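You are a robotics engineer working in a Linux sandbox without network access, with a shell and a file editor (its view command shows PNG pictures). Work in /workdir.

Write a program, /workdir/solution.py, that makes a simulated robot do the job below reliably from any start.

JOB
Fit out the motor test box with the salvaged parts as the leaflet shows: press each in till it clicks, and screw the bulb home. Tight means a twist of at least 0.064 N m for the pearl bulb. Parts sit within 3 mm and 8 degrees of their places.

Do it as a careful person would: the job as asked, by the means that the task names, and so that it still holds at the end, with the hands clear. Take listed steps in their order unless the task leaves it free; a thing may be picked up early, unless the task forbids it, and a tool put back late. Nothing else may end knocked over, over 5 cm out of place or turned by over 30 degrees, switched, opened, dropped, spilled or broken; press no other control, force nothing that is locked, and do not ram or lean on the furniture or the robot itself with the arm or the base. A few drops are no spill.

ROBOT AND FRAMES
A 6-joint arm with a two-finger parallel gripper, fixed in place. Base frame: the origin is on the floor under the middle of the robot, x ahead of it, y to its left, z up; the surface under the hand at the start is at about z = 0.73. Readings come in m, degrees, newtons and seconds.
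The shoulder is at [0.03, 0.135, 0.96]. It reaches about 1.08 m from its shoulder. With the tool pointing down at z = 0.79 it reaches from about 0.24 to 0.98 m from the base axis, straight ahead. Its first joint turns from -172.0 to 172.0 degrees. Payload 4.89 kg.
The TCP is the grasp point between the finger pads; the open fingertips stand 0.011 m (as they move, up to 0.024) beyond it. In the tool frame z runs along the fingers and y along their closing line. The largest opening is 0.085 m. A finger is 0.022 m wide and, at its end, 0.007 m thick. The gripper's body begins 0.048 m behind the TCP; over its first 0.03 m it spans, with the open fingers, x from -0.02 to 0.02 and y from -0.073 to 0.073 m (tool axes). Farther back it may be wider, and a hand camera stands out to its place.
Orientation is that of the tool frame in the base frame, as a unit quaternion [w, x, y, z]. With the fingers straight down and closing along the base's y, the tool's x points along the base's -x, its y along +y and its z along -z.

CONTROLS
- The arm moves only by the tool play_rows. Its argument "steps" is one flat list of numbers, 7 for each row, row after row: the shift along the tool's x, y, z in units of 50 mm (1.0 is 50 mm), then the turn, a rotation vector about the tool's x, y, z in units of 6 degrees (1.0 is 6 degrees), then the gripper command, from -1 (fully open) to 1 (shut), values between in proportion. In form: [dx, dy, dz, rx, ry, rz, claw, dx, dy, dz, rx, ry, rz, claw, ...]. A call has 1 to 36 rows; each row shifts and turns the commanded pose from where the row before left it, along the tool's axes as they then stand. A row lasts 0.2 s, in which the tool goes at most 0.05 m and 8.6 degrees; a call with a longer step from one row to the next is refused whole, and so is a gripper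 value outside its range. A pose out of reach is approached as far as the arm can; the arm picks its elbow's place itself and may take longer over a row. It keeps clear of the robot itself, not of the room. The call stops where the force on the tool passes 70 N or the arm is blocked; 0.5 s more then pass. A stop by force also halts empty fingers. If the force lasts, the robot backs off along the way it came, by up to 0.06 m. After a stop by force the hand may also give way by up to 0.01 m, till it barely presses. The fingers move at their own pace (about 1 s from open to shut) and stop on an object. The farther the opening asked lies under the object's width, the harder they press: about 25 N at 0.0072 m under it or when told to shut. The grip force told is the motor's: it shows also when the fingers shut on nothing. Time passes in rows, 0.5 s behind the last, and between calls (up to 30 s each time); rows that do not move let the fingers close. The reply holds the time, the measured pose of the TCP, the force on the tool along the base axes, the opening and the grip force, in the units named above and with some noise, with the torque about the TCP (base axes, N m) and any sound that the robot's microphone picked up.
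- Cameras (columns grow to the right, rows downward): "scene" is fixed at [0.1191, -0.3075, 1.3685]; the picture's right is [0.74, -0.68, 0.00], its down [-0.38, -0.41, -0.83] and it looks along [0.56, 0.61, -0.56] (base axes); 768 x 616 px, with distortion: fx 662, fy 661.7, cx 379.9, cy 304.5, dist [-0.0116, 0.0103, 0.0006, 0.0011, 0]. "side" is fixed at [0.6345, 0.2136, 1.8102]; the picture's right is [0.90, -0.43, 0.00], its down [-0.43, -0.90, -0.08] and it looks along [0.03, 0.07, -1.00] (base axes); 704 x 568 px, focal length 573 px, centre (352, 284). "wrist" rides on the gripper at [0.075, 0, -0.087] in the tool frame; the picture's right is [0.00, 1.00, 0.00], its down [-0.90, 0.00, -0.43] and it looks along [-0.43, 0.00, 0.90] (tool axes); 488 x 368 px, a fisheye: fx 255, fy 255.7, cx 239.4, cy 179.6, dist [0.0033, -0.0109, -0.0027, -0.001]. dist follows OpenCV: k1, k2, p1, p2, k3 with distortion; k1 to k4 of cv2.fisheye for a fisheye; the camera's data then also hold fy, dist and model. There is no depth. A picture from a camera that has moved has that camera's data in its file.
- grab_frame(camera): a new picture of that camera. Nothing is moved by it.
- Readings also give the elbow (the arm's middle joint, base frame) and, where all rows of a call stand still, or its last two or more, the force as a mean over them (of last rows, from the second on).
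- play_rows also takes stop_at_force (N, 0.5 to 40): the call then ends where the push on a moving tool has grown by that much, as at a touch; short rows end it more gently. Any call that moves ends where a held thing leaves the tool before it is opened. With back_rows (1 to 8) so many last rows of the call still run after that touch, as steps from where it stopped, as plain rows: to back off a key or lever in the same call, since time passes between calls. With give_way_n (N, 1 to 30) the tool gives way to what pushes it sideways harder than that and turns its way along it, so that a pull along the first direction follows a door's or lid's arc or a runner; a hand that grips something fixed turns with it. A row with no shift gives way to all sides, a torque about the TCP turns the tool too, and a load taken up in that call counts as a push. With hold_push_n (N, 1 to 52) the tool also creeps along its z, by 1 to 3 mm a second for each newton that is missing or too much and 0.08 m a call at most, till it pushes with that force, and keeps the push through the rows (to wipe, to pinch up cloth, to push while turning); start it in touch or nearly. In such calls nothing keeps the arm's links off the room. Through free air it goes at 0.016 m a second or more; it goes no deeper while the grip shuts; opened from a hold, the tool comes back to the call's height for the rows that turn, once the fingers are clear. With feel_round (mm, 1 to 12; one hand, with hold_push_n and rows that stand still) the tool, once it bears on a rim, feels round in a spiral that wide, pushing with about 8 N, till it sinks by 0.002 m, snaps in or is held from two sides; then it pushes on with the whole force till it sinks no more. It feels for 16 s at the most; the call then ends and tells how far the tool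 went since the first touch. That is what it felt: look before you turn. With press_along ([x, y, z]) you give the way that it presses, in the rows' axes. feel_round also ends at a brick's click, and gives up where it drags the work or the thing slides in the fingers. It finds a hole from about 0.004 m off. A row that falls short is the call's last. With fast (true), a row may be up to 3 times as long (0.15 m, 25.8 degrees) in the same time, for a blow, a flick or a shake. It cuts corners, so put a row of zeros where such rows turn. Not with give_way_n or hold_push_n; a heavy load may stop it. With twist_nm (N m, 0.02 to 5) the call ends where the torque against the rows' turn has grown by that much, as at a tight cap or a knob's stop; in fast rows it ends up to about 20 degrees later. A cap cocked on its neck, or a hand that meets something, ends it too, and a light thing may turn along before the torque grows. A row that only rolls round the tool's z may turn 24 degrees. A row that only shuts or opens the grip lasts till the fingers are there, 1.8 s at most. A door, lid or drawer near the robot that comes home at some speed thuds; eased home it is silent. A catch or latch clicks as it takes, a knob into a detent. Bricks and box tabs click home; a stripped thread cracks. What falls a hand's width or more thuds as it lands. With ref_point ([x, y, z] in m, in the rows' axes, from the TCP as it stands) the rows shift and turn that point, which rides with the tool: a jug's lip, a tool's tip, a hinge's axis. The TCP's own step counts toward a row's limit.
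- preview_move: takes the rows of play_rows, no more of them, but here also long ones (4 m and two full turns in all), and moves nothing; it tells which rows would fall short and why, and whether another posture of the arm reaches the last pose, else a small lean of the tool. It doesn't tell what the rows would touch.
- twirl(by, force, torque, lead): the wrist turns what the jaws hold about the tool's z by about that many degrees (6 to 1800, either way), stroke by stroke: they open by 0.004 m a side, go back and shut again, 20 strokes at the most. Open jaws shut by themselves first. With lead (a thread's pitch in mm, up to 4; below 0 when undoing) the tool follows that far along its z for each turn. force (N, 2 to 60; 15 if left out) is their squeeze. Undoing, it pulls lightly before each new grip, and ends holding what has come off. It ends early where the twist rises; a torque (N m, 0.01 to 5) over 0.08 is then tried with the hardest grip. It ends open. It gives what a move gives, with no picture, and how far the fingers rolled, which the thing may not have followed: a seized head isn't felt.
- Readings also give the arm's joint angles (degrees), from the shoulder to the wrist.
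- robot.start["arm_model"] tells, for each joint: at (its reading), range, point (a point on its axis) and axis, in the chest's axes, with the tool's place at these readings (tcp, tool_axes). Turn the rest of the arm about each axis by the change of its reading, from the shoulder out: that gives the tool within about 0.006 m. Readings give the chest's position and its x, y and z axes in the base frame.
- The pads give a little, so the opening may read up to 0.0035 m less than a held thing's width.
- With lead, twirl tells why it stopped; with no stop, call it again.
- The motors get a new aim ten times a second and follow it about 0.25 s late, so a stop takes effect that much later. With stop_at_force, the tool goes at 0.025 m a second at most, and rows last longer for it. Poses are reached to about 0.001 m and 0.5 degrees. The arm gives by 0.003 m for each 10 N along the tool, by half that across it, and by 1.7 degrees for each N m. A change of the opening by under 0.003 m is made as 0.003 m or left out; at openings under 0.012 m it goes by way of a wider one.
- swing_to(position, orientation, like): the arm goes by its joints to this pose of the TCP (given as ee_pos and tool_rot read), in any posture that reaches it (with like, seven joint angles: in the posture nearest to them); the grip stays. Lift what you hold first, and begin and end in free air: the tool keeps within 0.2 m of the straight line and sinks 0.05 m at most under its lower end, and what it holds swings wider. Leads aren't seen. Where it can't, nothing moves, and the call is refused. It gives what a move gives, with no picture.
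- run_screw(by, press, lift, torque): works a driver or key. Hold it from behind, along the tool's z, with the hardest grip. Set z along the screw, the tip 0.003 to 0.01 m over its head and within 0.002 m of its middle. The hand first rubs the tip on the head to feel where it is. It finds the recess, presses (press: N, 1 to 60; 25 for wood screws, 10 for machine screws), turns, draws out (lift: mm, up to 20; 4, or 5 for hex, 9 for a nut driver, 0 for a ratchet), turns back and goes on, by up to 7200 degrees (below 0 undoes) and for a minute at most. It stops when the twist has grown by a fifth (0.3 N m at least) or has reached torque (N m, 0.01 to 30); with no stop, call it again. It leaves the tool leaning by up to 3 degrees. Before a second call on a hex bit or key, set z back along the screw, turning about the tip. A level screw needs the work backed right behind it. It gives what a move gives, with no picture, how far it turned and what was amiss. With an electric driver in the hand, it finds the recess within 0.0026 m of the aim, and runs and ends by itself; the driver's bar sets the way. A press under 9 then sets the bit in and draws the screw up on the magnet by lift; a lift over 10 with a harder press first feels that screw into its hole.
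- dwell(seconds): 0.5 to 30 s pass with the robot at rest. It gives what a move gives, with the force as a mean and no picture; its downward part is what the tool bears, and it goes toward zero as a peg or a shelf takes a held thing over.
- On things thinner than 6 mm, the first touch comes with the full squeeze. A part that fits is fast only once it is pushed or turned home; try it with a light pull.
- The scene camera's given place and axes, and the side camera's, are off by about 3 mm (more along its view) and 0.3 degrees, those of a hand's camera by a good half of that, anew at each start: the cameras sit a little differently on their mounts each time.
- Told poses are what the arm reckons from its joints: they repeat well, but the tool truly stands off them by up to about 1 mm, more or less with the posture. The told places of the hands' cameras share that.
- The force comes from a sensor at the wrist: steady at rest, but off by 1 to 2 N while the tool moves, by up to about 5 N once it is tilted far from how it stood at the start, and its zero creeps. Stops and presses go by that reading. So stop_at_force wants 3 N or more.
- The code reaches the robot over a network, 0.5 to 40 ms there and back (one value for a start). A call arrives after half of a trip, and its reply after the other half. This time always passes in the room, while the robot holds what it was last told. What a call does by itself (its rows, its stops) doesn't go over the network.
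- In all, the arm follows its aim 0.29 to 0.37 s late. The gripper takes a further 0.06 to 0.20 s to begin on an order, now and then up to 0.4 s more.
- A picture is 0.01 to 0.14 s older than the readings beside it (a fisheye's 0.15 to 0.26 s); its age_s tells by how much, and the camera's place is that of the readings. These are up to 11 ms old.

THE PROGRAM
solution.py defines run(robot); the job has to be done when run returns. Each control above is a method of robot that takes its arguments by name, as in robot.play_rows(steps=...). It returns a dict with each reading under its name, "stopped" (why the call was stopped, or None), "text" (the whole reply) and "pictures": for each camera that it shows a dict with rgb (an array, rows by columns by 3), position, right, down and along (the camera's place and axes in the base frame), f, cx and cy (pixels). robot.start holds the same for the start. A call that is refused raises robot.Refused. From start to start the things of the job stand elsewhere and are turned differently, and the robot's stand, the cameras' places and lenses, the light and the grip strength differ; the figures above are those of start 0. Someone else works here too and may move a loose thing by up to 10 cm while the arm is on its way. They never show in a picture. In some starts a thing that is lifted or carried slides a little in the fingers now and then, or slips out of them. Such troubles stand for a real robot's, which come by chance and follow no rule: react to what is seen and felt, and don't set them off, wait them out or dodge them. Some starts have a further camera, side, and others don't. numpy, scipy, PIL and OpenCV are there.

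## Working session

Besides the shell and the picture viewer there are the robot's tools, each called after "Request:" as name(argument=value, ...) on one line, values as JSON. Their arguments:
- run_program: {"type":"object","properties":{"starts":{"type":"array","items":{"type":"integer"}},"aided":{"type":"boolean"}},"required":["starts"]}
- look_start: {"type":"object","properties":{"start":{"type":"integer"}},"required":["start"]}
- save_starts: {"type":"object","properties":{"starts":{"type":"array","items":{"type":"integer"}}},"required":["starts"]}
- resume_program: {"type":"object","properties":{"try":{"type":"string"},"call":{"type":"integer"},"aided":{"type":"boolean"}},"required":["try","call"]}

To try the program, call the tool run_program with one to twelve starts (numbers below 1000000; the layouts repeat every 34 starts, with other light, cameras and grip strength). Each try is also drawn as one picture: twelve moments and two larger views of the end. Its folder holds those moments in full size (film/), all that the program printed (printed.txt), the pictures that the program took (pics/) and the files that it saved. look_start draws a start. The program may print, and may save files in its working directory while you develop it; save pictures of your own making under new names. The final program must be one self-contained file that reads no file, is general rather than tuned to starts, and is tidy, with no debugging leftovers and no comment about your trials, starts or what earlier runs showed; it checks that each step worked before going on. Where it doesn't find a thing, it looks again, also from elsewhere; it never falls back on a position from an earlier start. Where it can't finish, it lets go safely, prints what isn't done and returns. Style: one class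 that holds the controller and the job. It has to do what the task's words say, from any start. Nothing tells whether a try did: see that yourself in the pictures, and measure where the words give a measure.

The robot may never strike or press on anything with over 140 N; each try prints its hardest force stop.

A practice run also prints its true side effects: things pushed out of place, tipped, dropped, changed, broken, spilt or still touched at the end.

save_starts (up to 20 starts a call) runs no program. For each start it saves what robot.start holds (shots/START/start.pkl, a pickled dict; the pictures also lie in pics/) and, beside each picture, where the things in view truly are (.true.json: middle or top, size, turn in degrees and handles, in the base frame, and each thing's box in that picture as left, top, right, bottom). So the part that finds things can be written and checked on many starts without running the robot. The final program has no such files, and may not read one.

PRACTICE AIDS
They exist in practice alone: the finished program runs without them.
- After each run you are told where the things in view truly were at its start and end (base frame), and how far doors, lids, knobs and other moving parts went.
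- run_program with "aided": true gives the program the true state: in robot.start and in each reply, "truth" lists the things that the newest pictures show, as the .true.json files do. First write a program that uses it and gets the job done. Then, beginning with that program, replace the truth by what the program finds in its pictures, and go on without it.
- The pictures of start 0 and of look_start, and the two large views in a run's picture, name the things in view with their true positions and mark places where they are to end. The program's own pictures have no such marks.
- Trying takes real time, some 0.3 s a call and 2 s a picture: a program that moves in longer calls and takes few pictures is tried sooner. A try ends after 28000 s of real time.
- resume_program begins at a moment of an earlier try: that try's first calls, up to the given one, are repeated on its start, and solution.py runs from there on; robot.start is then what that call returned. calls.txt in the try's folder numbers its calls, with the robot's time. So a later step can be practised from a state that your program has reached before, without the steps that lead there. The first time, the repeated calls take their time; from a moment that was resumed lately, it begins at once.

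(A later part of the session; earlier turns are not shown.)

```bash
cd /workdir && cat src/10_geometry.py src/20_things.py src/30_camera.py
```

```text
"""Fit out the motor test box: plug in the salvaged parts in the leaflet's order, screw in the bulb.

Poses are 4 x 4 matrices and lengths are metres; the tables of dimensions are in millimetres.
"""
from collections import namedtuple
from functools import lru_cache
from itertools import product
from types import SimpleNamespace

import cv2
import numpy as np
from scipy.linalg import block_diag
from scipy.ndimage import uniform_filter
from scipy.optimize import least_squares
from scipy.spatial.transform import Rotation

MM = 0.001
UP = np.array([0.0, 0.0, 1.0])


# ---------------------------------------------------------------- poses and solids

Solid = namedtuple("Solid", "pose half form colour rounding", defaults=("dark", 0.0))


def frame(at=(0, 0, 0), turn=(0, 0, 0)):
    """Pose, or stack of poses, from places and rotation vectors in degrees."""
    at, turn = np.broadcast_arrays(np.asarray(at, float), np.asarray(turn, float))
    pose = np.zeros(at.shape[:-1] + (4, 4))
    pose[..., :3, :3] = Rotation.from_rotvec(np.radians(turn)).as_matrix()
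    pose[..., :3, 3] = at
    pose[..., 3, 3] = 1
    return pose


def about(axis, degrees):
    """Turn, or stack of turns, about the axis "x", "y" or "z"."""
    return frame(turn=np.multiply.outer(degrees, np.eye(3)["xyz".index(axis)]))


def turn_of(pose):
    return Rotation.from_matrix(pose[..., :3, :3]).as_rotvec(degrees=True)


def angle_between(first, second):
    trace = (first[..., :3, :3] * second[..., :3, :3]).sum((-1, -2))
    return np.degrees(np.arccos(np.clip((trace - 1) / 2, -1, 1)))


def inverse(pose):
    return np.linalg.inv(pose)


def shifted(pose, by):
    """The pose moved along the axes of the base."""
    return frame(by) @ pose


def carry(pose, points):
    """Points given in a frame, or in each of a stack of frames, in the frame's parent."""
    return points @ np.swapaxes(pose[..., :3, :3], -1, -2) + pose[..., None, :3, 3]


def length(vectors):
    return np.sqrt(np.einsum("...i,...i", vectors, vectors))


def unit(vectors):
    return vectors / np.maximum(length(vectors), 1e-12)[..., None]


def lattice(*axes):
    """All combinations of the given values, one to a row."""
    return np.stack(np.meshgrid(*axes, indexing="ij"), -1).reshape(-1, len(axes))


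def block(x, y, deep, wide, foot, top, form="box", colour="dark", rounding=0.0):
    """Upright box, rod or ball from millimetres."""
    return Solid(frame(np.array([x, y, (foot + top) / 2]) * MM),
                 np.array([deep, wide, top - foot]) * MM / 2, form, colour, rounding * MM)


def placed(pose, solids):
    return [solid._replace(pose=pose @ solid.pose) for solid in solids]


def distance(solid, points):
    """Signed distance of points from a solid."""
    local = np.abs((points - solid.pose[:3, 3]) @ solid.pose[:3, :3])
    if solid.form == "ball":
        return length(local) - solid.half[0]
    if solid.form == "rod":
        local[..., 0], local[..., 1] = np.hypot(local[..., 0], local[..., 1]), 0
    local -= solid.half
    deepest = np.maximum(np.maximum(local[..., 0], local[..., 1]), local[..., 2])
    return length(np.maximum(local, 0)) + np.minimum(deepest, 0)


def gaps(points, solids, limit=0.03):
    """Distance of each point from the nearest solid, cut off at the limit."""
    flat = points.reshape(-1, 3)
    x, y, z = np.ascontiguousarray(flat.T)
    least = np.full(len(flat), float(limit))
    low, high = flat.min(0, initial=np.inf), flat.max(0, initial=-np.inf)
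    for solid in solids:
        reach = np.abs(solid.pose[:3, :3]) @ solid.half + limit
        start, end = solid.pose[:3, 3] - reach, solid.pose[:3, 3] + reach
        if (start < high).all() and (end > low).all():
            near = np.flatnonzero((z < end[2]) & (y > start[1]) & (y < end[1])
                                  & (x > start[0]) & (x < end[0]))
            least[near] = np.minimum(least[near], distance(solid, flat[near]))
    return least.reshape(points.shape[:-1])


def ray_depth(solid, origin, rays):
    """How far unit rays go until they meet a solid; infinite where they miss it."""
    start = (origin - solid.pose[:3, 3]) @ solid.pose[:3, :3]
    way = solid.pose[:3, :3].T @ rays.T + 1e-12
    curved = {"box": 0, "rod": 2, "ball": 3}[solid.form]
    enter, leave = np.zeros(len(rays)), np.full(len(rays), np.inf)
    if curved:
        a, b = (way[:curved] ** 2).sum(0), start[:curved] @ way[:curved]
        root = np.sqrt(np.maximum(b * b - a * (start[:curved] @ start[:curved] - solid.half[0] ** 2), 0))
        enter, leave = np.maximum((-b - root) / a, 0), (-b + root) / a
    for axis in range(curved, 3):
        middle, span = -start[axis] / way[axis], solid.half[axis] / np.abs(way[axis])
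        enter, leave = np.maximum(enter, middle - span), np.minimum(leave, middle + span)
    return np.where(enter < leave, enter, np.inf)


def cast(solids, origin, rays):
    """Depth and index of the first solid along each unit ray."""
    flat = rays.reshape(-1, 3)
    depth, index = np.full(len(flat), np.inf), np.full(len(flat), -1)
    for number, solid in enumerate(solids):
        offset = solid.pose[:3, 3] - origin
        tangent = offset @ offset - solid.half @ solid.half
        near = np.flatnonzero(flat @ offset > (np.sqrt(tangent) if tangent > 0 else -np.inf))
        if len(near):
            found = ray_depth(solid, origin, flat[near])
            closer = found < depth[near]
            depth[near[closer]], index[near[closer]] = found[closer], number
    return depth.reshape(rays.shape[:-1]), index.reshape(rays.shape[:-1])


def skin(solid, spacing):
    """Points spread over the surface of a solid."""
    counts = np.maximum(np.ceil(2 * solid.half / spacing - 1e-6), 1 if solid.form == "box" else 2)
    points = lattice(*[np.linspace(-1, 1, int(count) + 1) for count in counts])
    points = points[np.abs(points).max(1) > 0.999]
    curved = {"box": 0, "rod": 2, "ball": 3}[solid.form]
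    if curved:
        points[:, :curved] = unit(points[:, :curved]) * np.abs(points[:, :curved]).max(1)[:, None]
    return carry(solid.pose, points * solid.half)


# ---------------------------------------------------------------- arm and hand

SHOULDER = np.array([0.06, 0.0, 0.96])
UPPER_ARM, FOREARM, WRIST_ASIDE, WRIST_AHEAD, TOOL_LENGTH = 0.425, 0.392, 0.134, 0.1, 0.242
JOINT_RANGE = np.radians([(-165, 165), (-90, 105), (16, 150), (-60, 235), (22, 158), (-168, 168)])
FULL_OPENING = 0.085
PAD_WIDTH, PAD_LENGTH = 0.022, 0.0375
DOWN = about("y", 180)
CAMERA_MOUNT = frame((0.075, 0, -0.087)) @ about("y", -25.55) @ about("z", 90)


def arm_joints(tool):
    """Joint angles, elbow up, for a tool pose or a stack of them."""
    along = tool[..., :3, 2]
    wrist = tool[..., :3, 3] - TOOL_LENGTH * along - SHOULDER
    radius = np.maximum(length(wrist[..., :2]), WRIST_ASIDE)
    pan = np.arctan2(wrist[..., 1], wrist[..., 0]) - np.arcsin(WRIST_ASIDE / radius)
    out = np.stack([np.cos(pan), np.sin(pan), 0 * pan], -1)
    aside = np.cross(UP, out)
    link = unit(np.cross(along, aside))
    end = wrist - WRIST_AHEAD * link
    ahead, height = (end * out).sum(-1), end[..., 2]
    bend = np.arccos(np.clip((ahead ** 2 + height ** 2 - UPPER_ARM ** 2 - FOREARM ** 2)
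                             / (2 * UPPER_ARM * FOREARM), -1, 1))
    lift = np.arctan2(ahead, height) - np.arctan2(FOREARM * np.sin(bend), UPPER_ARM + FOREARM * np.cos(bend))
    pitch = lift + bend + np.arctan2(link[..., 2], (link * out).sum(-1))
    swing = np.arccos(np.clip((along * aside).sum(-1), -1, 1))
    roll = np.arctan2((link * tool[..., :3, 1]).sum(-1), -(link * tool[..., :3, 0]).sum(-1))
    return np.stack([pan, lift, bend, pitch, swing, roll], -1)


def arm_pose(joints):
    """Tool poses, and the middles of balls that enclose forearm and wrist, for rows of joint angles."""
    pan, lift, bend, pitch, swing, roll = joints.T[..., None]
    out = np.hstack([np.cos(pan), np.sin(pan), 0 * pan])
    aside = np.cross(UP, out)
    elbow = SHOULDER + UPPER_ARM * (np.sin(lift) * out + np.cos(lift) * UP)
    end = elbow + FOREARM * (np.sin(lift + bend) * out + np.cos(lift + bend) * UP)
    link = np.cos(pitch - lift - bend) * out + np.sin(pitch - lift - bend) * UP
    wrist = end + WRIST_ASIDE * aside + WRIST_AHEAD * link
    along = np.cos(swing) * aside + np.sin(swing) * np.cross(aside, link)
    across = np.cross(along, link)
    tool = frame(wrist + TOOL_LENGTH * along)
    tool[:, :3, :3] = np.stack([-np.cos(roll) * link - np.sin(roll) * across,
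                                np.sin(roll) * link - np.cos(roll) * across, along], -1)
    balls = ([end + share * (elbow - end) for share in (0.15, 0.3, 0.45, 0.6, 0.8, 1)]
             + [end + step * aside for step in (-0.025, 0.01, 0.05, 0.09)]
             + [wrist - step * link for step in (0.145, 0.1, 0.05)]
             + [wrist + step * along for step in (-0.025, 0.01, 0.05, 0.09)])
    return tool, np.stack(balls, 1)


def reachable(tool):
    joints = arm_joints(tool)
    return ((joints > JOINT_RANGE[:, 0]) & (joints < JOINT_RANGE[:, 1])).all(-1)


def tip_reach(opening):
    """How far the fingertips stand beyond the TCP; they swing on links."""
    return np.sqrt(0.0575 ** 2 - (opening / 2 - 0.0057) ** 2) - 0.033


@lru_cache(maxsize=None)
def hand_solids(opening_mm):
    """The gripper in the tool frame: the two pads, their backs, the links, the body, the camera."""
    def link(start, end, deep, thick):
        (y0, z0), (y1, z1) = start, end
        pose = frame(np.array([0, y0 + y1, z0 + z1]) * MM / 2, (np.degrees(np.arctan2(y0 - y1, z1 - z0)), 0, 0))
        return Solid(pose, np.array([deep, thick, np.hypot(y1 - y0, z1 - z0) + thick]) * MM / 2, "box")

    face, tip = opening_mm / 2, tip_reach(opening_mm * MM) / MM
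    crank = 0.68 - 0.8 * opening_mm / 85
    inner, outer = (face + 7.5, tip - 44.5), (face + 25.5, tip - 51)
    knee = (30.6 + 31.7 * np.cos(crank), -83.5 + 31.7 * np.sin(crank))
    finger = [block(0, face + 3.75, 22, 7.5, tip - 37.5, tip),
              block(0, face + 10, 18, 7, tip - 40, tip - 6),
              link(inner, outer, 28, 13), link((13.2, -77.5), inner, 39, 12),
              link(knee, outer, 28, 12), link((30.6, -83.5), knee, 28, 16)]
    pairs = [solid for pair in zip(finger, placed(about("z", 180), finger)) for solid in pair]
    return pairs + [block(0, 0, 60, 76, -92, -60), block(0, 0, 82, 82, -150, -85, "rod"),
                    block(-45, 0, 24, 36, -135, -88), block(55, 0, 40, 22, -130, -98),
                    *placed(CAMERA_MOUNT, [block(0, 0, 44, 28, -26, -1)])]


@lru_cache(maxsize=None)
def hand_points(opening_mm):
    """Surface points of the fingers, and of the rest of the hand."""
    solids = hand_solids(opening_mm)
    return (np.vstack([skin(solid, 0.0076) for solid in solids[:4]]),
            np.vstack([skin(solid, 0.02) for solid in solids[4:]]))


# ---------------------------------------------------------------- the things of the job
# The box's frame lies on the table under its middle, x towards the leaflet. A part's frame
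# lies between the tips of its pins and has the box's axes when the part sits in its socket.

TABLE_HEIGHT = 0.73
PIN_LENGTH, THREAD_LENGTH = 0.012, 0.0065
SOCKET_TOP, LAMP_SOCKET_TOP, HOLDER_TOP = 61, 75, 26

# kind, x, y, width
SOCKETS = [("jumper link", -68, 94, 34), ("jumper link", -68, -88, 34),
           ("fuse", -5, 66, 44), ("fuse", -5, 10, 44), ("fuse", -5, 122, 44),
           ("blue relay", -5, -122, 30), ("black relay", -5, -55, 36), ("pilot light", 62, -122, 28),
           ("yellow capacitor", 62, -55, 30), ("grey capacitor", 62, 20, 38)]
LAMP_SOCKET = (62, 105)

# kind, x, y, depth, width, turn of a part that stands in it
HOLDERS = [("jumper link", -100, -215, 26, 34, 0), ("jumper link", -10, 290, 34, 26, 90),
           ("fuse", -10, -215, 45, 26, 0), ("fuse", 80, -290, 45, 26, 0), ("fuse", -100, 290, 45, 26, 0),
           ("blue relay", -10, -290, 26, 26, 90), ("black relay", -10, 215, 29, 28, 0),
           ("pilot light", -100, 215, 26, 27, 0), ("yellow capacitor", 80, -215, 26, 26, 90),
           ("grey capacitor", 80, 290, 26, 26, 0), ("bulb", 80, 215, 38, 38, 0)]

LEAFLET_WIDTH, LEAFLET_HEIGHT, LEAFLET_LEAN = 420, 300, 28

SOCKET_SOLIDS = ([block(x, y, wide, wide, 30, SOCKET_TOP, "box", "pale") for _, x, y, wide in SOCKETS]
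                 + [block(*LAMP_SOCKET, 37, 37, 30, LAMP_SOCKET_TOP, "rod", "pale"),
                    block(*LAMP_SOCKET, 45, 45, 30, 55, "rod", "pale")])
BOX_SOLIDS = [block(0, 0, 200, 320, 0, 47, "box", "case")] + SOCKET_SOLIDS
# The table, the wall behind it, the board and its holders.
BOARD_SOLIDS = [block(0, 0, 1600, 3000, -100, 0, "box", "table"), block(480, 0, 200, 3000, -100, 1500, "box", "table"),
                block(-10, 0, 290, 650, -20, 12, "box", "wood"),
                *(block(x, y, deep, wide, 0, HOLDER_TOP + 4 * (kind == "bulb"), "box", "wood")
                  for kind, x, y, deep, wide, _ in HOLDERS)]
# The leaning sheet and its foot, from the middle of the sheet's lower edge.
LEAFLET_SOLIDS = [*placed(about("y", LEAFLET_LEAN), [block(10, 0, 20, LEAFLET_WIDTH, 0, LEAFLET_HEIGHT, "box", "paper")]),
                  block(98, 0, 190, LEAFLET_WIDTH, -10, 3, "box", "paper")]


def kind_of_part(body, pins, marks=(), label=None):
    """A kind of part: the solids of its body, of its pins and of the marks on it, and a relay's label."""
    volumes = [solid.half.prod() for solid in body]
    points = np.vstack([skin(solid, 0.007) for solid in body + pins])
    telltale_heights = (0.002, points[:, 2].max() + 0.001 if label else 0.006)
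    return SimpleNamespace(body=body, pins=pins, marks=list(marks), label=label, bulk=body + pins,
                           colours={solid.colour for solid in (*body, *pins, *marks)},
                           colour=body[0].colour, round=body[0].form != "box", screws=body[0].form == "ball",
                           middle=np.average([solid.pose[:3, 3] for solid in body], 0, volumes),
                           points=points, telltales=lattice((-0.003, 0.003), (-0.003, 0.003), telltale_heights))


def middle_of(kind, pose):
    return carry(pose, kind.middle[None])[0]


def blade(x, y, deep, wide):
    return block(x, y, deep, wide, 0, 12, "box", "brass")


def pin(y, thick):
    return block(0, y, thick, thick, 0, 14, "rod", "brass", 1.4)


KINDS = {
    "jumper link": kind_of_part([block(0, 0, 13, 32, 12, 36, "box", "red", 3.1)], [pin(-9.5, 3), pin(9.5, 3)]),
    "fuse": kind_of_part([block(0, 0, 44, 20, 12, 23.5, "box", "pale", 2),
                          block(0, 0, 36, 15, 22.5, 40.7, "box", "pale", 3.1)],
                         [blade(-13, 0, 8, 1), blade(13, 0, 8, 1)]),
    "blue relay": kind_of_part([block(0, 0, 25, 23, 12, 38, "box", "blue", 1.6)],
                               [blade(-4, -5, 6, 1), blade(-4, 5, 6, 1), blade(6.2, 0, 1, 6)], label=("10", 0.008)),
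    "black relay": kind_of_part([block(0, 0, 29, 29, 12, 40, "box", "dark", 1.7)],
                                [blade(1, -8, 6.3, 1), blade(1, 8, 6.3, 1), blade(-5.7, 0, 6.3, 1),
                                 blade(8.3, 0, 1, 6.3)], label=("30", 0.0107)),
    "pilot light": kind_of_part([block(0, 0, 24, 24, 12, 30, "rod", "green", 1.3),
                                 block(0, 0, 19, 19, 20, 46.3, "rod", "green", 9.5)], [pin(-6.2, 3.7), pin(6.2, 3.7)]),
    "yellow capacitor": kind_of_part([block(0, 0, 26, 26, 12, 56, "rod", "yellow", 2)],
                                     [blade(0, -4.6, 6.2, 1), blade(0, 4.6, 6.2, 1)],
                                     [block(0, 0, 26.2, 26.2, 38.8, 43.8, "rod")]),
    "grey capacitor": kind_of_part([block(0, 0, 34, 34, 12, 68, "rod", "pale", 2)],
                                   [blade(0, -7, 6.2, 1), blade(0, 7, 6.2, 1)],
                                   [block(0, 0, 34.2, 34.2, 46, 52.2, "rod")]),
    "bulb": kind_of_part([block(0, 0, 45, 45, 27.5, 72.5, "ball", "pale", 22.5),
                          block(0, 0, 26.5, 26.5, 19, 40, "rod", "pale", 3)],
                         [block(0, 0, 25.6, 25.6, 0, 22, "rod", "table", 3)]),
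}


# ---------------------------------------------------------------- cameras

Lens = namedtuple("Lens", "focal centre dist fisheye size")


def lens_of(picture):
    return Lens((picture["f"], picture.get("fy", picture["f"])), (picture["cx"], picture["cy"]),
                tuple(picture.get("dist", (0,) * 5)), picture.get("model") == "fisheye",
                picture["rgb"].shape[1::-1])


def fixed_view(picture):
    """A picture of a camera that stands in the room."""
    pose = frame(picture["position"])
    pose[:3, :3] = np.column_stack([picture["right"], picture["down"], picture["along"]])
    return SimpleNamespace(rgb=picture["rgb"], lens=lens_of(picture), pose=pose,
                           clear=np.ones(picture["rgb"].shape[:2], np.float32))


def fisheye_radius(lens, angle):
    return angle * np.polyval([*lens.dist[3::-1], 1], angle * angle)


def project(lens, pose, points):
    """Pixels at which a camera sees points."""
    x, y, z = np.moveaxis((points - pose[:3, 3]) @ pose[:3, :3], -1, 0)
    if lens.fisheye:
        radius = np.hypot(x, y) + 1e-12
        scale = fisheye_radius(lens, np.minimum(np.arctan2(radius, z), 1.4)) / radius
        x, y = x * scale, y * scale
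    else:
        k1, k2, p1, p2, k3 = lens.dist
        x, y = np.clip([x / np.maximum(z, 1e-6), y / np.maximum(z, 1e-6)], -1.2, 1.2)
        square = x * x + y * y
        scale = np.polyval([k3, k2, k1, 1], square)
        x, y = (x * scale + 2 * p1 * x * y + p2 * (square + 2 * x * x),
                y * scale + 2 * p2 * x * y + p1 * (square + 2 * y * y))
    return np.stack([x, y], -1) * lens.focal + lens.centre


@lru_cache(maxsize=None)
def fisheye_rays(lens):
    """Unit ray of every pixel, in the camera's frame."""
    spread = (np.stack(np.meshgrid(*map(np.arange, lens.size)), -1) - lens.centre) / lens.focal
    angles = np.linspace(0, 1.4, 500)
    angle = np.interp(length(spread), fisheye_radius(lens, angles), angles)[..., None]
    return np.concatenate([unit(spread) * np.sin(angle), np.cos(angle)], -1)


def sample(image, pixels, method=cv2.INTER_LINEAR):
    """Values of an image at a two-dimensional array of pixels; zero outside it."""
    return cv2.remap(image, pixels.astype(np.float32), None, method)


def blur(image, sigma):
    return cv2.GaussianBlur(image.astype(np.float32), (0, 0), sigma)


def grow(mask, pixels):
    kernel = cv2.getStructuringElement(cv2.MORPH_ELLIPSE, (2 * pixels + 1,) * 2)
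    return cv2.dilate(mask.astype(np.uint8), kernel) > 0


def peaks(curves):
    """Place, to a fraction of a step, and height of the highest value in each row."""
    rows, best = np.arange(len(curves)), curves[:, 1:-1].argmax(1) + 1
    before, top, after = curves[rows, best - 1], curves[rows, best], curves[rows, best + 1]
    return best + np.clip((before - after) / (2 * (before + after) - 4 * top - 1e-9), -1, 1), top


# ---------------------------------------------------------------- finding the box and the leaflet

def search_box(view, guess, reach, turns, step):
    """Best match of the pattern of pale sockets on the dark case: its quality and the box's pose."""
    def plane(half_x, half_y):
        xs, ys = (np.arange(-round(half / step), round(half / step) + 1) * step for half in (half_x, half_y))
        return lattice(xs, ys, [(SOCKET_TOP - 1) * MM]).reshape(len(xs), len(ys), 3)

    pattern = blur(gaps(plane(0.095, 0.155), SOCKET_SOLIDS) < 0, 1)
    ground = plane(reach + 0.095, reach + 0.155)
    pale = np.sqrt(blur(view.rgb[..., 2], 0.8))
    best = (-1.0, guess)
    for turned in guess @ about("z", turns):
        top = sample(pale, project(view.lens, inverse(turned) @ view.pose, ground))
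        match = cv2.matchTemplate(top, pattern, cv2.TM_CCOEFF_NORMED)
        match[cv2.matchTemplate(top, pattern, cv2.TM_CCOEFF) < 0.2 * pattern.size] = 0
        if match.max() > best[0]:
            cell = np.unravel_index(match.argmax(), match.shape) - (np.array(match.shape) - 1) / 2
            best = (float(match.max()), turned @ frame((*cell * step, 0)))
    return best


def socket_edges():
    """Points on the upper edges of the sockets, the edges' directions and their outward normals."""
    rows = []
    for (_, x, y, wide), side in product(SOCKETS, about("z", [0, 90, 180, 270])):
        outward, along = side[:3, 0], side[:3, 1]
        for share in np.linspace(-0.38, 0.38, 6):
            point = (x, y, SOCKET_TOP) + outward * (wide / 2 + 0.25) + along * wide * share
            rows.append((point * MM, along, outward))
    return np.swapaxes(rows, 0, 1)


def calibrate(views, box, mount, mount_stiffness, screens):
    """Fit the box's pose and the hand camera's mount to the sockets' edges; also the misfit in pixels."""
    points, along, outward = socket_edges()

    def changed(x):
        return box @ frame(x[:3] * MM, (0, 0, x[3])), mount @ frame(x[4:7] * MM, x[7:])

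    def find_edges(view, x, reach):
        new_box, new_mount = changed(x)
        camera = inverse(new_box) @ view.tool @ new_mount
        pixels, ahead, outside = (project(view.lens, camera, points + step * MM) for step in (0, along, outward))
        normal = unit(ahead - pixels)[:, ::-1] * (1, -1)
        normal *= np.sign(((outside - pixels) * normal).sum(1))[:, None]
        steps = np.arange(-reach - 1, reach + 1.01, 0.25)
        line = pixels[:, None] + steps[:, None] * normal[:, None]
        profile = sample(blur(view.rgb.mean(2), 0.7), line, cv2.INTER_CUBIC)
        place, drop = peaks(profile[:, :-6] - profile[:, 6:])
        eye, spots = (view.tool @ new_mount)[:3, 3], carry(new_box, points + 0.003 * np.stack([outward, -outward]))
        hidden = cast(screens, eye, unit(spots - eye))[0] < length(spots - eye) + 0.03
        seen = (drop > 12) & (sample(view.clear, line).min(1) > 0.99) & ~hidden.any(0)
        return seen, (pixels + (steps[3] + place[:, None] / 4) * normal)[seen], normal[seen]

    def misfit(x, edges):
        new_box, new_mount = changed(x)
        errors = [((project(view.lens, inverse(new_box) @ view.tool @ new_mount, points[seen]) - pixels)
                   * normal).sum(1) for view, (seen, pixels, normal) in zip(views, edges)]
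        return np.concatenate(errors + [mount_stiffness * x[4:] * np.repeat((0.3, 2), 3)])

    x = np.zeros(10)
    for reach in (6, 4, 2, 2):
        fit = least_squares(misfit, x, loss="soft_l1", f_scale=0.3,
                            args=([find_edges(view, x, reach) for view in views],))
        x = fit.x
    enough = len(fit.fun) > len(points) * len(views) / (3 + len(screens))
    return *changed(x), np.median(np.abs(fit.fun)) if enough else np.inf


def search_leaflet(views, guess, reach, step):
    """Pose near the guess at which the sheet's border is palest against its surroundings."""
    half, height = LEAFLET_WIDTH * MM / 2, LEAFLET_HEIGHT * MM
    border = np.array([(0, y, z, 0, 0, way) for y in np.linspace(-half, half, 16)[1:-1]
                       for z, way in ((0, -1), (height, 1))]
                      + [(0, way * half, z, 0, way, 0) for z in np.linspace(0, height, 14)[1:-1] for way in (-1, 1)])
    band = border[:, 3:] * max(step, 0.002)
    points = carry(about("y", LEAFLET_LEAN), np.vstack([border[:, :3] - band, border[:, :3] + band]))
    x, y, turn = lattice(*[np.arange(-count, count + 1) * step for count in reach]).T
    poses = guess @ frame(np.column_stack([x, y, 0 * x])) @ about("z", np.degrees(turn / half))
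    total = np.zeros(len(poses))
    for view in views:
        pixels = project(view.lens, view.pose, carry(poses, points))
        inside, outside = np.split(sample(np.log(blur(view.rgb[..., 2], 0.8) + 10), pixels), 2, 1)
        seen = np.minimum(*np.split(sample(view.clear, pixels), 2, 1)) > 0.99
        total += (np.clip(inside - outside, -0.6, 0.6) * seen).sum(1)
    return poses[total.argmax()]
```

```bash
cd /workdir && cat src/40_parts.py
```

```text
# ---------------------------------------------------------------- colours

# Mean and spread of the tones log(red / green), log(green / blue) and log(green).
COLOURS = {
    "wood": ((0.37, 0.51, 4.80), (0.05, 0.05, 0.40)),
    "table": ((0.33, 0.33, 4.55), (0.04, 0.05, 0.30)),
    "case": ((0.32, 0.27, 4.20), (0.035, 0.04, 0.32)),
    "paper": ((0.16, 0.19, 5.00), (0.07, 0.06, 0.40)),
    "pale": ((0.16, 0.19, 5.00), (0.07, 0.06, 0.40)),
    "dark": ((0.28, 0.25, 3.80), (0.09, 0.10, 0.32)),
    "red": ((1.20, 0.43, 3.80), (0.16, 0.16, 0.45)),
    "green": ((-0.42, 0.70, 4.40), (0.18, 0.15, 0.45)),
    "blue": ((-0.10, -0.27, 4.20), (0.11, 0.10, 0.45)),
    "yellow": ((0.38, 1.40, 4.80), (0.08, 0.20, 0.40)),
    "brass": ((0.42, 0.85, 4.40), (0.10, 0.15, 0.55)),
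}
WOOD, TABLE, CASE, PAPER = range(4)


def tones_of(rgb):
    return np.log(np.maximum(rgb, 0) + np.float32(8)) @ np.float32([[1, 0, 0], [-1, 1, 1], [0, -1, 0]])


def colours_met(solids, origin, rays):
    """Depth and number of the colour of what each ray meets."""
    depth, index = cast(solids, origin, rays)
    return depth, np.array([list(COLOURS).index(solid.colour) for solid in solids] + [TABLE])[index]


def white_balance(view, solids):
    """How the tones of board and table differ in this picture from their usual ones."""
    depth, met = colours_met(solids, view.pose[:3, 3], fisheye_rays(view.lens)[::6, ::6] @ view.pose[:3, :3].T)
    plain = (met < CASE) & (depth < 0.5) & (view.clear[::6, ::6] > 0)
    if plain.sum() < 100:
        return np.zeros(3, np.float32)
    usual = np.float32([COLOURS["wood"][0], COLOURS["table"][0]])[met[plain]]
    return np.median(tones_of(view.rgb[::6, ::6][plain]) - usual, 0)


def evidence_of(tones, expected, colours, bridge):
    """For each colour: how much better, from -1 to 1, it explains each pixel than what is expected there.

    Print and stripes up to the given number of pixels wide are bridged.
    """
    unlike = np.stack([length((tones - np.float32(mean)) / np.float32(spread)) for mean, spread in COLOURS.values()])
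    usual = np.take_along_axis(unlike, expected[None], 0)[0]
    unlike[TABLE] += 3 * (expected == WOOD)
    unlike[[CASE, PAPER]] += 3
    maps = {}
    for colour in colours:
        own = list(COLOURS).index(colour)
        other = np.minimum(usual, np.delete(unlike, own, 0).min(0) + 0.7)
        kernel = cv2.getStructuringElement(cv2.MORPH_ELLIPSE, (1 if colour == "brass" else bridge,) * 2)
        maps[colour] = cv2.morphologyEx(np.clip((other - unlike[own]) / 1.5, -1, 1), cv2.MORPH_CLOSE, kernel)
    return maps


# ---------------------------------------------------------------- finding the parts

SURE_FIT, GOOD_FIT, HELD_FIT, POOR_FIT = 0.48, 0.38, 0.27, 0.18
SURE_LEAD = 5
VOTE_STEP = 0.007
PATCH_STEP, PATCH_SIZE = 0.0005, 220


def colour_votes(views, board, solids):
    """Points that fill the space over the table, and for each colour how well the views agree on it there."""
    axes = [np.arange(*span, VOTE_STEP) for span in ((-0.44, 0.37), (-0.56, 0.68), (0.006, 0.11))]
    points = carry(board, lattice(*axes)).reshape(len(axes[0]), -1, 3)
    colours = {kind.colour for kind in KINDS.values()}
    votes, count = dict.fromkeys(colours, 0), 1.5
    for view in views:
        eye = view.pose[:3, 3]
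        depth, met = colours_met(solids, eye, fisheye_rays(view.lens)[::2, ::2] @ view.pose[:3, :3].T)
        maps = evidence_of(tones_of(blur(view.rgb, 1)[::2, ::2]) - view.balance, met, colours, 5)
        pixels, far = project(view.lens, view.pose, points) / 2, length(points - eye)
        weight = ((sample(np.minimum(depth, 0.6) * view.clear[::2, ::2], pixels, cv2.INTER_NEAREST) > far)
                  * np.minimum(0.25 / far, 1) ** 2)
        count = count + weight
        for colour in colours:
            alike = grow((met == list(COLOURS).index(colour)) | (met == PAPER) & (colour in ("pale", "dark")), 2)
            votes[colour] = votes[colour] + weight * sample(np.minimum(maps[colour], ~alike), pixels)
    shape = [len(axis) for axis in axes]
    free = np.abs(gaps(points, solids, 0.07) - 0.034) < 0.031
    return points.reshape(*shape, 3), {colour: np.maximum(free * vote / count, 0).reshape(shape)
                                       for colour, vote in votes.items()}


def blobs(points, votes, size):
    """Middles of the strongest clusters of votes."""
    votes, found = votes.copy(), []
    for _ in range(6):
        smooth = uniform_filter(votes, 3) - 2 * uniform_filter(votes, (17, 17, 3))
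        if smooth.max() < 0.02:
            break
        middle = points[np.unravel_index(smooth.argmax(), smooth.shape)]
        some = votes > 0
        for _ in range(4):
            middle = np.average(points[some], 0, votes[some] * (length(points[some] - middle) < size) + 1e-12)
        found.append((middle, smooth.max()))
        votes[some] *= length(points[some] - middle) > size * 1.1
    return found


def cut_patch(view, middle, solids, colours):
    """The picture round a point as a camera aimed straight at that point would show it."""
    eye = view.pose[:3, 3]
    along = unit(middle - eye)
    right = unit(np.cross(view.pose[:3, 1], along))
    pose = frame(eye)
    pose[:3, :3] = np.column_stack([right, np.cross(along, right), along])
    steps = (np.arange(PATCH_SIZE) - (PATCH_SIZE - 1) / 2) * PATCH_STEP
    plane = middle + steps[:, None] * right + steps[:, None, None] * pose[:3, 1]
    pixels = project(view.lens, view.pose, plane)
    rgb = sample(view.rgb.astype(np.float32), pixels, cv2.INTER_CUBIC)
    depth, met = (array.repeat(2, 0).repeat(2, 1) for array in
                  colours_met(solids, eye, unit(plane[::2, ::2] + plane[1::2, 1::2] - 2 * eye)))
    depth = np.minimum(depth, 2) * (sample(view.clear, pixels) > 0.99)
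    return SimpleNamespace(pose=pose, into=inverse(pose), far=length(middle - eye), rgb=blur(rgb, 0.7),
                           depth=cv2.erode(depth.astype(np.float32), np.ones((5, 5))), clear=depth > 0,
                           evidence={colour: values * (depth > 0) for colour, values in
                                     evidence_of(tones_of(blur(rgb, 1)) - view.balance, met, colours, 13).items()})


def patch_pixels(patch, points):
    """Pixels of points that are given in the patch's own frame."""
    return points[..., :2] / points[..., 2:] * (patch.far / PATCH_STEP) + (PATCH_SIZE - 1) / 2


@lru_cache(maxsize=None)
def rounded_points(half, form, rounding):
    around, up = np.radians(lattice(np.arange(7.5, 360, 15), np.arange(-82.5, 90, 15))).T
    ways = np.column_stack([np.cos(around) * np.cos(up), np.sin(around) * np.cos(up), np.sin(up)])
    core = np.sign(ways) if form == "box" else np.column_stack([unit(ways[:, :2]), np.sign(ways[:, 2])])
    return core * (np.array(half) - rounding) + ways * rounding


def hull_points(solid):
    """Points whose convex hull is the solid with its rounded edges."""
    return carry(solid.pose, rounded_points(tuple(solid.half), solid.form, solid.rounding))


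def all_turns(kind):
    """Orientations about twenty degrees apart; those that look the same are left out."""
    spins = about("z", [0] if kind.round else np.arange(0, 180, 22.5))
    return np.vstack([about("z", around) @ about("y", tilt) @ spins for tilt in np.arange(0, 181, 22.5)
                      for around in np.linspace(0, 360, int(17 * np.sin(np.radians(tilt))) + 1, endpoint=False)])


def rough_poses(kind, patches, middle, count):
    """The best different poses by the overlap of the body's outline with its colour."""
    turns = all_turns(kind) @ frame(-kind.middle)
    shifts = lattice(*[np.arange(-3, 4) * 0.003] * 3)
    cell = 5
    cells = lattice(*[np.arange(PATCH_SIZE // cell) * cell] * 2)[:, ::-1]
    total = 0
    for patch in patches:
        shapes = np.zeros((len(turns), PATCH_SIZE // cell, PATCH_SIZE // cell), np.uint8)
        for solid in kind.body:
            points = hull_points(solid._replace(half=solid.half - 0.001))[::5]
            pixels = patch_pixels(patch, carry(patch.into @ frame(middle) @ turns, points))
            for shape, cloud in zip(shapes, np.int32(pixels * 16 / cell)):
                cv2.fillConvexPoly(shape, cv2.convexHull(cloud), 1, shift=4)
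        evidence = np.maximum(patch.evidence[kind.colour], -1.0 * (patch.depth > patch.far - 0.01))
        moved = sample(blur(evidence, 2), cells + (shifts @ patch.pose[:3, :2] / PATCH_STEP)[:, None])
        total = total + np.float32(shapes.reshape(len(turns), -1)) @ moved.T
    scores, poses = total.max(1), frame(middle + shifts[total.argmax(1)]) @ turns
    chosen = []
    while len(chosen) < count and np.isfinite(scores.max()):
        chosen.append(poses[scores.argmax()])
        scores[np.minimum(*[angle_between(poses, chosen[-1] @ about("z", spin)) for spin in (0, 180)]) < 40] = -np.inf
    return chosen


def outline(patch, solids, spacing):
    """Visible points on the solids' outlines, in the patch's frame, their outward normals in the picture,
    the numbers of their solids and whether a solid of the same colour lies behind them."""
    solids, rows = placed(patch.into, solids), []
    for number, solid in enumerate(solids):
        points = hull_points(solid)
        pixels = patch_pixels(patch, points)
        ring = cv2.convexHull(np.float32(pixels), returnPoints=False)[:, 0]
        ring = np.append(ring, ring[0])
        sides = np.diff(pixels[ring], axis=0)
        run = np.append(0, np.cumsum(length(sides)))
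        places = np.arange(0.5, run[-1], spacing / PATCH_STEP)
        side = np.searchsorted(run, places) - 1
        share = ((places - run[side]) / (run[side + 1] - run[side]))[:, None]
        rows.append((points[ring[side]] * (1 - share) + points[ring[side + 1]] * share,
                     unit(sides[side])[:, ::-1] * (1, -1), np.full(len(side), number)))
    points, normals, numbers = map(np.concatenate, zip(*rows))
    shown, inner = np.ones(len(points), bool), np.zeros(len(points), bool)
    for number, solid in enumerate(solids if len(solids) > 1 else []):
        depth = np.where(numbers == number, np.inf, ray_depth(solid, np.zeros(3), unit(points)))
        shown &= depth > length(points)
        inner |= np.isfinite(depth) & np.array([other.colour == solid.colour for other in solids])[numbers]
    return points[shown], normals[shown], numbers[shown], inner[shown]


def find_outline(patch, solids, reach):
    """Search the picture across the outline: its points and normals, how far off it was found and how surely."""
    points, normals, numbers, inner = outline(patch, solids, 0.0015)
    steps = np.arange(-round(reach / PATCH_STEP) - 2, round(reach / PATCH_STEP) + 3)
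    lines = patch_pixels(patch, points)[:, None] + steps[:, None] * normals[:, None]
    seen = sample(patch.depth, lines, cv2.INTER_NEAREST) > length(points)[:, None] - 0.006
    evidence = np.zeros(seen.shape)
    for number in np.unique(numbers):
        evidence[numbers == number] = sample(patch.evidence[solids[number].colour], lines[numbers == number])
    evidence = np.maximum(evidence, -1.0 * seen) * ~inner[:, None]
    rgb = sample(patch.rgb, lines)
    change = length(rgb[:, 2:] - rgb[:, :-2]) / (rgb.mean((1, 2))[:, None] + 20) * patch.far / 0.12
    fit = (0.5 * (np.cumsum(evidence, 1) - evidence / 2)[:, 1:-1]
           + np.log1p((change * (seen[:, 2:] & seen[:, :-2]) / 0.08) ** 2) - 1.5 * (steps[1:-1] / steps[-2]) ** 2)
    place, top = peaks(fit)
    chance = np.exp(fit - fit.max(1)[:, None])
    spread = (chance * (np.arange(fit.shape[1]) - place[:, None]) ** 2).sum(1) / chance.sum(1)
    sure = (top >= fit.max(1)) * seen[:, len(steps) // 2] * np.clip(change[np.arange(len(fit)), np.int32(place + 0.5)] / 0.15, 0, 1) ** 2
    return points, normals, (place + steps[1]) * PATCH_STEP, sure / (1 + spread / (2 + reach / MM)), seen[:, len(steps) // 2]


def refine(kind, solids, pose, patches, reaches, tether=np.zeros((6, 6))):
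    """Move the pose, against the tether's pull, until the solids' outlines lie on the edges in the pictures.

    Each picture may be a little off by itself. Returns the pose, these offsets and the share of the outline found.
    """
    offsets = np.zeros((len(patches), 2))
    moved = np.zeros(6 + offsets.size)
    stiffness = block_diag(tether, 25 * np.eye(offsets.size))
    damping = np.diag([0.3] * 3 + [0.02] * 3 + [0] * offsets.size)
    for reach in reaches:
        middle = middle_of(kind, pose)
        rows, errors, weights, count = [], [], [], 0
        for number, patch in enumerate(patches):
            seen_at = shifted(pose, patch.pose[:3, :2] @ offsets[number])
            points, normals, error, sure, seen = find_outline(patch, placed(seen_at, solids), reach * MM)
            way = np.column_stack([normals, -(normals * points[:, :2]).sum(1) / points[:, 2]])
            way = way * (patch.far / points[:, 2:]) @ patch.pose[:3, :3].T
            row = np.zeros((len(way), 6 + offsets.size))
            row[:, :3], row[:, 3:6] = way, np.radians(np.cross(carry(patch.pose, points) - middle, way)) / MM
            row[:, 6 + 2 * number:8 + 2 * number] = normals
            rows.append(row)
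            errors.append(error / MM)
            weights.append(sure * min(0.15 / patch.far, 1) ** 2)
            count += seen.sum() * min(0.15 / patch.far, 1) ** 2
        rows, errors, weights = map(np.concatenate, (rows, errors, weights))
        step = np.zeros(len(moved))
        for scale in (0.6, 0.35, 0.25):
            robust = weights / (1 + ((errors - rows @ step) / (scale * reach)) ** 2)
            step = np.linalg.solve(rows.T @ (rows * robust[:, None]) + stiffness + damping,
                                   rows.T @ (robust * errors) - stiffness @ moved)
        pose = frame(middle + step[:3] * MM, step[3:6]) @ shifted(pose, -middle)
        moved = moved + step
        offsets = moved[6:].reshape(-1, 2) * MM
    found = (weights * np.exp(-((errors - rows @ step) / 0.6) ** 2)).sum()
    return SimpleNamespace(pose=pose, offsets=offsets, found=found, quality=found / (count + 10))


def detail_support(patch, kind, pose):
    """How much the picture speaks for, or against, the pins and marks that the pose would show."""
    solids = placed(pose, kind.body + kind.pins + kind.marks)
    points, normals, numbers, inner = outline(patch, solids, 0.001)
    pixels = patch_pixels(patch, points)
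    seen = (numbers >= len(kind.body)) & (sample(patch.depth, pixels[None], cv2.INTER_NEAREST)[0] > length(points) - 0.003)
    if not seen.any():
        return 0.0
    pixels, normals, numbers, inner = pixels[seen], normals[seen], numbers[seen], inner[seen]
    tangents = normals[:, ::-1] * (1, -1)
    rgb = sample(patch.rgb, pixels + np.stack([normals, -normals, tangents, -tangents]))
    across, along = length(rgb[::2] - rgb[1::2]) / (rgb.mean((0, 2)) + 20) * patch.far / 0.12
    edge = (across ** 2 - along ** 2) / (across ** 2 + along ** 2 + 0.2 ** 2)
    colour = np.zeros(len(pixels))
    for number in np.unique(numbers):
        inside, outside = sample(patch.evidence[solids[number].colour], pixels + np.stack([-1.5 * normals, 2.5 * normals]))
        colour += (inside - outside) * (numbers == number)
    return (edge + (0.3 * colour - 0.35) * ~inner).sum() * min(0.15 / patch.far, 1) ** 2


@lru_cache(maxsize=None)
def label_picture(rating):
    """The print on a relay, as it reads from the robot's side of the box."""
    picture = np.zeros((48, 48), np.float32)
    for word, (left, right), (top, bottom) in (("RELAY", (4, 44), (9, 19)), (rating, (4, 25), (27, 42)),
                                               ("A", (30, 44), (27, 42))):
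        sheet = cv2.putText(np.zeros((100, 300), np.uint8), word, (20, 80), cv2.FONT_HERSHEY_SIMPLEX, 2, 255, 8)
        x, y, wide, high = cv2.boundingRect(sheet)
        picture[top:bottom, left:right] = cv2.resize(sheet[y:y + high, x:x + wide], (right - left, bottom - top),
                                                     interpolation=cv2.INTER_AREA)
    return blur(picture, 1.3)


def label_support(patch, kind, pose):
    """How much the picture speaks for, or against, the label that the pose would show."""
    rating, half = kind.label
    steps = -(np.arange(48) - 23.5) * half / 20
    points = carry(patch.into @ pose, lattice(steps, steps, [kind.points[:, 2].max()])).reshape(48, 48, 3)
    facing = -unit(points[24, 24]) @ (patch.into @ pose)[:3, 2]
    pixels = patch_pixels(patch, points)
    seen = sample(patch.depth, pixels, cv2.INTER_NEAREST) > length(points) - 0.003
    if facing < 0.25 or seen.mean() < 0.4:
        return 0.0
    shade = np.log(sample(patch.rgb, pixels)[seen].mean(1) + 8)
    match = np.cov(shade, label_picture(rating)[seen])
    match = match[0, 1] / np.sqrt((match[0, 0] + 0.05 ** 2) * match[1, 1])
    return (match - 0.3) * seen.mean() * min(facing * 0.25 / patch.far, 1)


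def tilt_of(pose):
    return np.degrees(np.arccos(np.clip(pose[..., 2, 2], -1, 1)))


def difference(kind, poses, pose):
    """Angle between orientations, not counting turns that leave the part as it was."""
    if kind.screws:
        return tilt_of(inverse(pose) @ poses)
    return np.min([angle_between(poses, pose @ about("z", spin)) for spin in (0, 0 if kind.label else 180)], 0)


def unrest(kind, pose, solids):
    """How far a part in this pose would hover over, or sink into, the things round it."""
    points = carry(pose, kind.points)
    whole = [solid for solid in solids if solid.half.max() > 0.03]
    gap = gaps(points, solids)
    sunk = min(gaps(points, whole).min(), gap[kind.points[:, 2] > (0.025 if kind.screws else 0.0119)].min())
    return max(gap.min() - 0.002, 0) + max(-sunk - 0.002, 0)


def patches_round(kind, views, middle, solids, most=6):
    """Patches of the pictures that show a place best, and from the most different sides."""
    points = middle + lattice(*[(-0.008, 0.008)] * 3)
    eyes = np.array([view.pose[:3, 3] for view in views])
    shown = [sample(view.clear, project(view.lens, view.pose, points)[None]).mean() for view in views]
    worth = shown * share_in_sight(points, eyes, solids) * np.minimum(0.15 / length(eyes - middle), 1) ** 2
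    patches = []
    while len(patches) < most and worth.max() > 0.03:
        best = worth.argmax()
        patches.append(cut_patch(views[best], middle, solids, kind.colours))
        worth *= np.minimum(0.3 + length(unit(eyes - middle) - unit(eyes[best] - middle)), 1)
        worth[best] = 0
    return patches


def twins(kind, pose):
    """The poses in which the body has nearly the same outline."""
    if kind.label:
        turns = frame(turn=Rotation.create_group("O").as_rotvec(degrees=True))
    elif kind.screws:
        turns = frame(turn=-turn_of(pose)) @ all_turns(kind)
    else:
        turns = about("x", [0, 180][:3 - len(kind.body)])
    return pose @ kind.body[0].pose @ turns @ inverse(kind.body[0].pose)


def merit(kind, fit, pose, patches):
    """How well a fitted pose, or a twin of it, explains the pictures."""
    total = fit.found
    for patch, offset in zip(patches, fit.offsets):
        seen_at = shifted(pose, patch.pose[:3, :2] @ offset)
        total += detail_support(patch, kind, seen_at) + (100 * label_support(patch, kind, seen_at) if kind.label else 0)
    return total


def locate(kind, views, middle, solids, guess, tries):
    """A part's pose near a place, the quality of the fit and its lead over the next best pose; or None."""
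    patches = patches_round(kind, views, middle, solids)
    if len(patches) < 2:
        return None
    fits = []
    for pose in ([] if guess is None else [guess]) + rough_poses(kind, patches[:4], middle, tries):
        fits.append(refine(kind, kind.body, pose, patches, (5, 4, 3, 2, 2, 1.5)))
        best = max(fits, key=lambda fit: fit.found)
        if len(fits) >= 5 and best.quality > SURE_FIT:
            break
    poses = np.vstack([twins(kind, best.pose), [best.pose]])
    misfit = np.array([unrest(kind, pose, solids) for pose in poses])
    fits = [refine(kind, kind.body, pose, patches, (2.5, 2, 1.5, 1.5)) for pose in poses[misfit < misfit.min() + 0.004]]
    spins = about("z", np.arange(0, 180, 5) if kind.round and not kind.screws else [0])
    choices = [(fit, pose) for fit in fits for pose in fit.pose @ spins]
    poses = np.array([pose for _, pose in choices])
    merits = (np.array([merit(kind, fit, pose, patches) for fit, pose in choices])
              - np.repeat([10 * unrest(kind, fit.pose, solids) / MM for fit in fits], len(spins)))
    best = refine(kind, kind.bulk, poses[merits.argmax()], patches, (1.5, 1, 1))
    if tilt_of(best.pose) < (10 if kind.screws else 3):
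        middle = middle_of(kind, best.pose)
        best.pose = frame(middle, np.degrees(np.cross(best.pose[:3, 2], UP))) @ shifted(best.pose, -middle)
    rivals = np.where(difference(kind, poses, best.pose) > 14, merits, merits.max() - 100)
    best.lead, best.rival = merits.max() - rivals.max(), poses[rivals.argmax()]
    return best


def survey(names, views, board, solids, false_places):
    """Find as many of the named parts as the views show beside the known solids: (name, fit) for each."""
    points, votes = colour_votes(views, board, solids)
    found = []
    for name in sorted(names, key=lambda name: (KINDS[name].colour in ("pale", "dark"), -KINDS[name].middle[2])):
        kind, fits = KINDS[name], []
        for middle, _ in blobs(points, votes[kind.colour], 0.028):
            if all(length(middle - place) > 0.012 for place in false_places):
                fits += filter(None, [locate(kind, views, middle, solids, None, 15)])
            if fits and fits[-1].quality > GOOD_FIT:
                break
        best = max(fits, key=lambda fit: fit.quality, default=None)
        if best and best.quality > POOR_FIT:
            found.append((name, best))
            solids = solids + placed(best.pose, kind.body)
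            votes[kind.colour] *= gaps(points, solids[-len(kind.body):]) > 0.007
    return found



def apart_by(kind, pose, other):
    return length(carry(pose, kind.points) - carry(other, kind.points)).mean()


def glance(kind, view, pose, solids):
    """Fit a part near the pose where it should lie, in one picture."""
    patch = cut_patch(view, middle_of(kind, pose), solids, kind.colours)
    fit = refine(kind, kind.bulk, pose, [patch], (5, 4, 3, 2, 1.5, 1.5), np.diag([3, 3, 3, 1, 1, 1]))
    fit.shift = apart_by(kind, fit.pose, pose)
    return fit


def glance_in_hand(kind, view, pose, opening, solids):
    """Fit a held part in one picture; it can have slid between the pads, most easily downwards."""
    middle, closing = middle_of(kind, pose), view.tool[:3, 1]
    view = SimpleNamespace(**dict(vars(view), clear=np.ones_like(view.clear)))
    patch = cut_patch(view, middle, solids + placed(view.tool, hand_solids(round(opening / MM))[:12]), kind.colours)
    sliding = np.diag([0.15, 0.15, 0.03]) + 30 * np.outer(closing, closing)
    tether = block_diag(sliding, 3 * np.eye(3) - 2.3 * np.outer(closing, closing))
    across = unit(np.cross(closing, middle - view.pose[:3, 3]))
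    way = np.linalg.solve(sliding, across)
    fits = [refine(kind, kind.bulk + kind.marks, shifted(pose, way * slide / (way @ across)), [patch],
                   (3, 2, 1.5, 1.5, 1, 1), tether) for slide in np.arange(-2, 3) * 0.0035]
    for fit in fits:
        fit.shift = apart_by(kind, fit.pose, pose)
    return max(fits, key=lambda fit: fit.found - fit.shift / MM)
```

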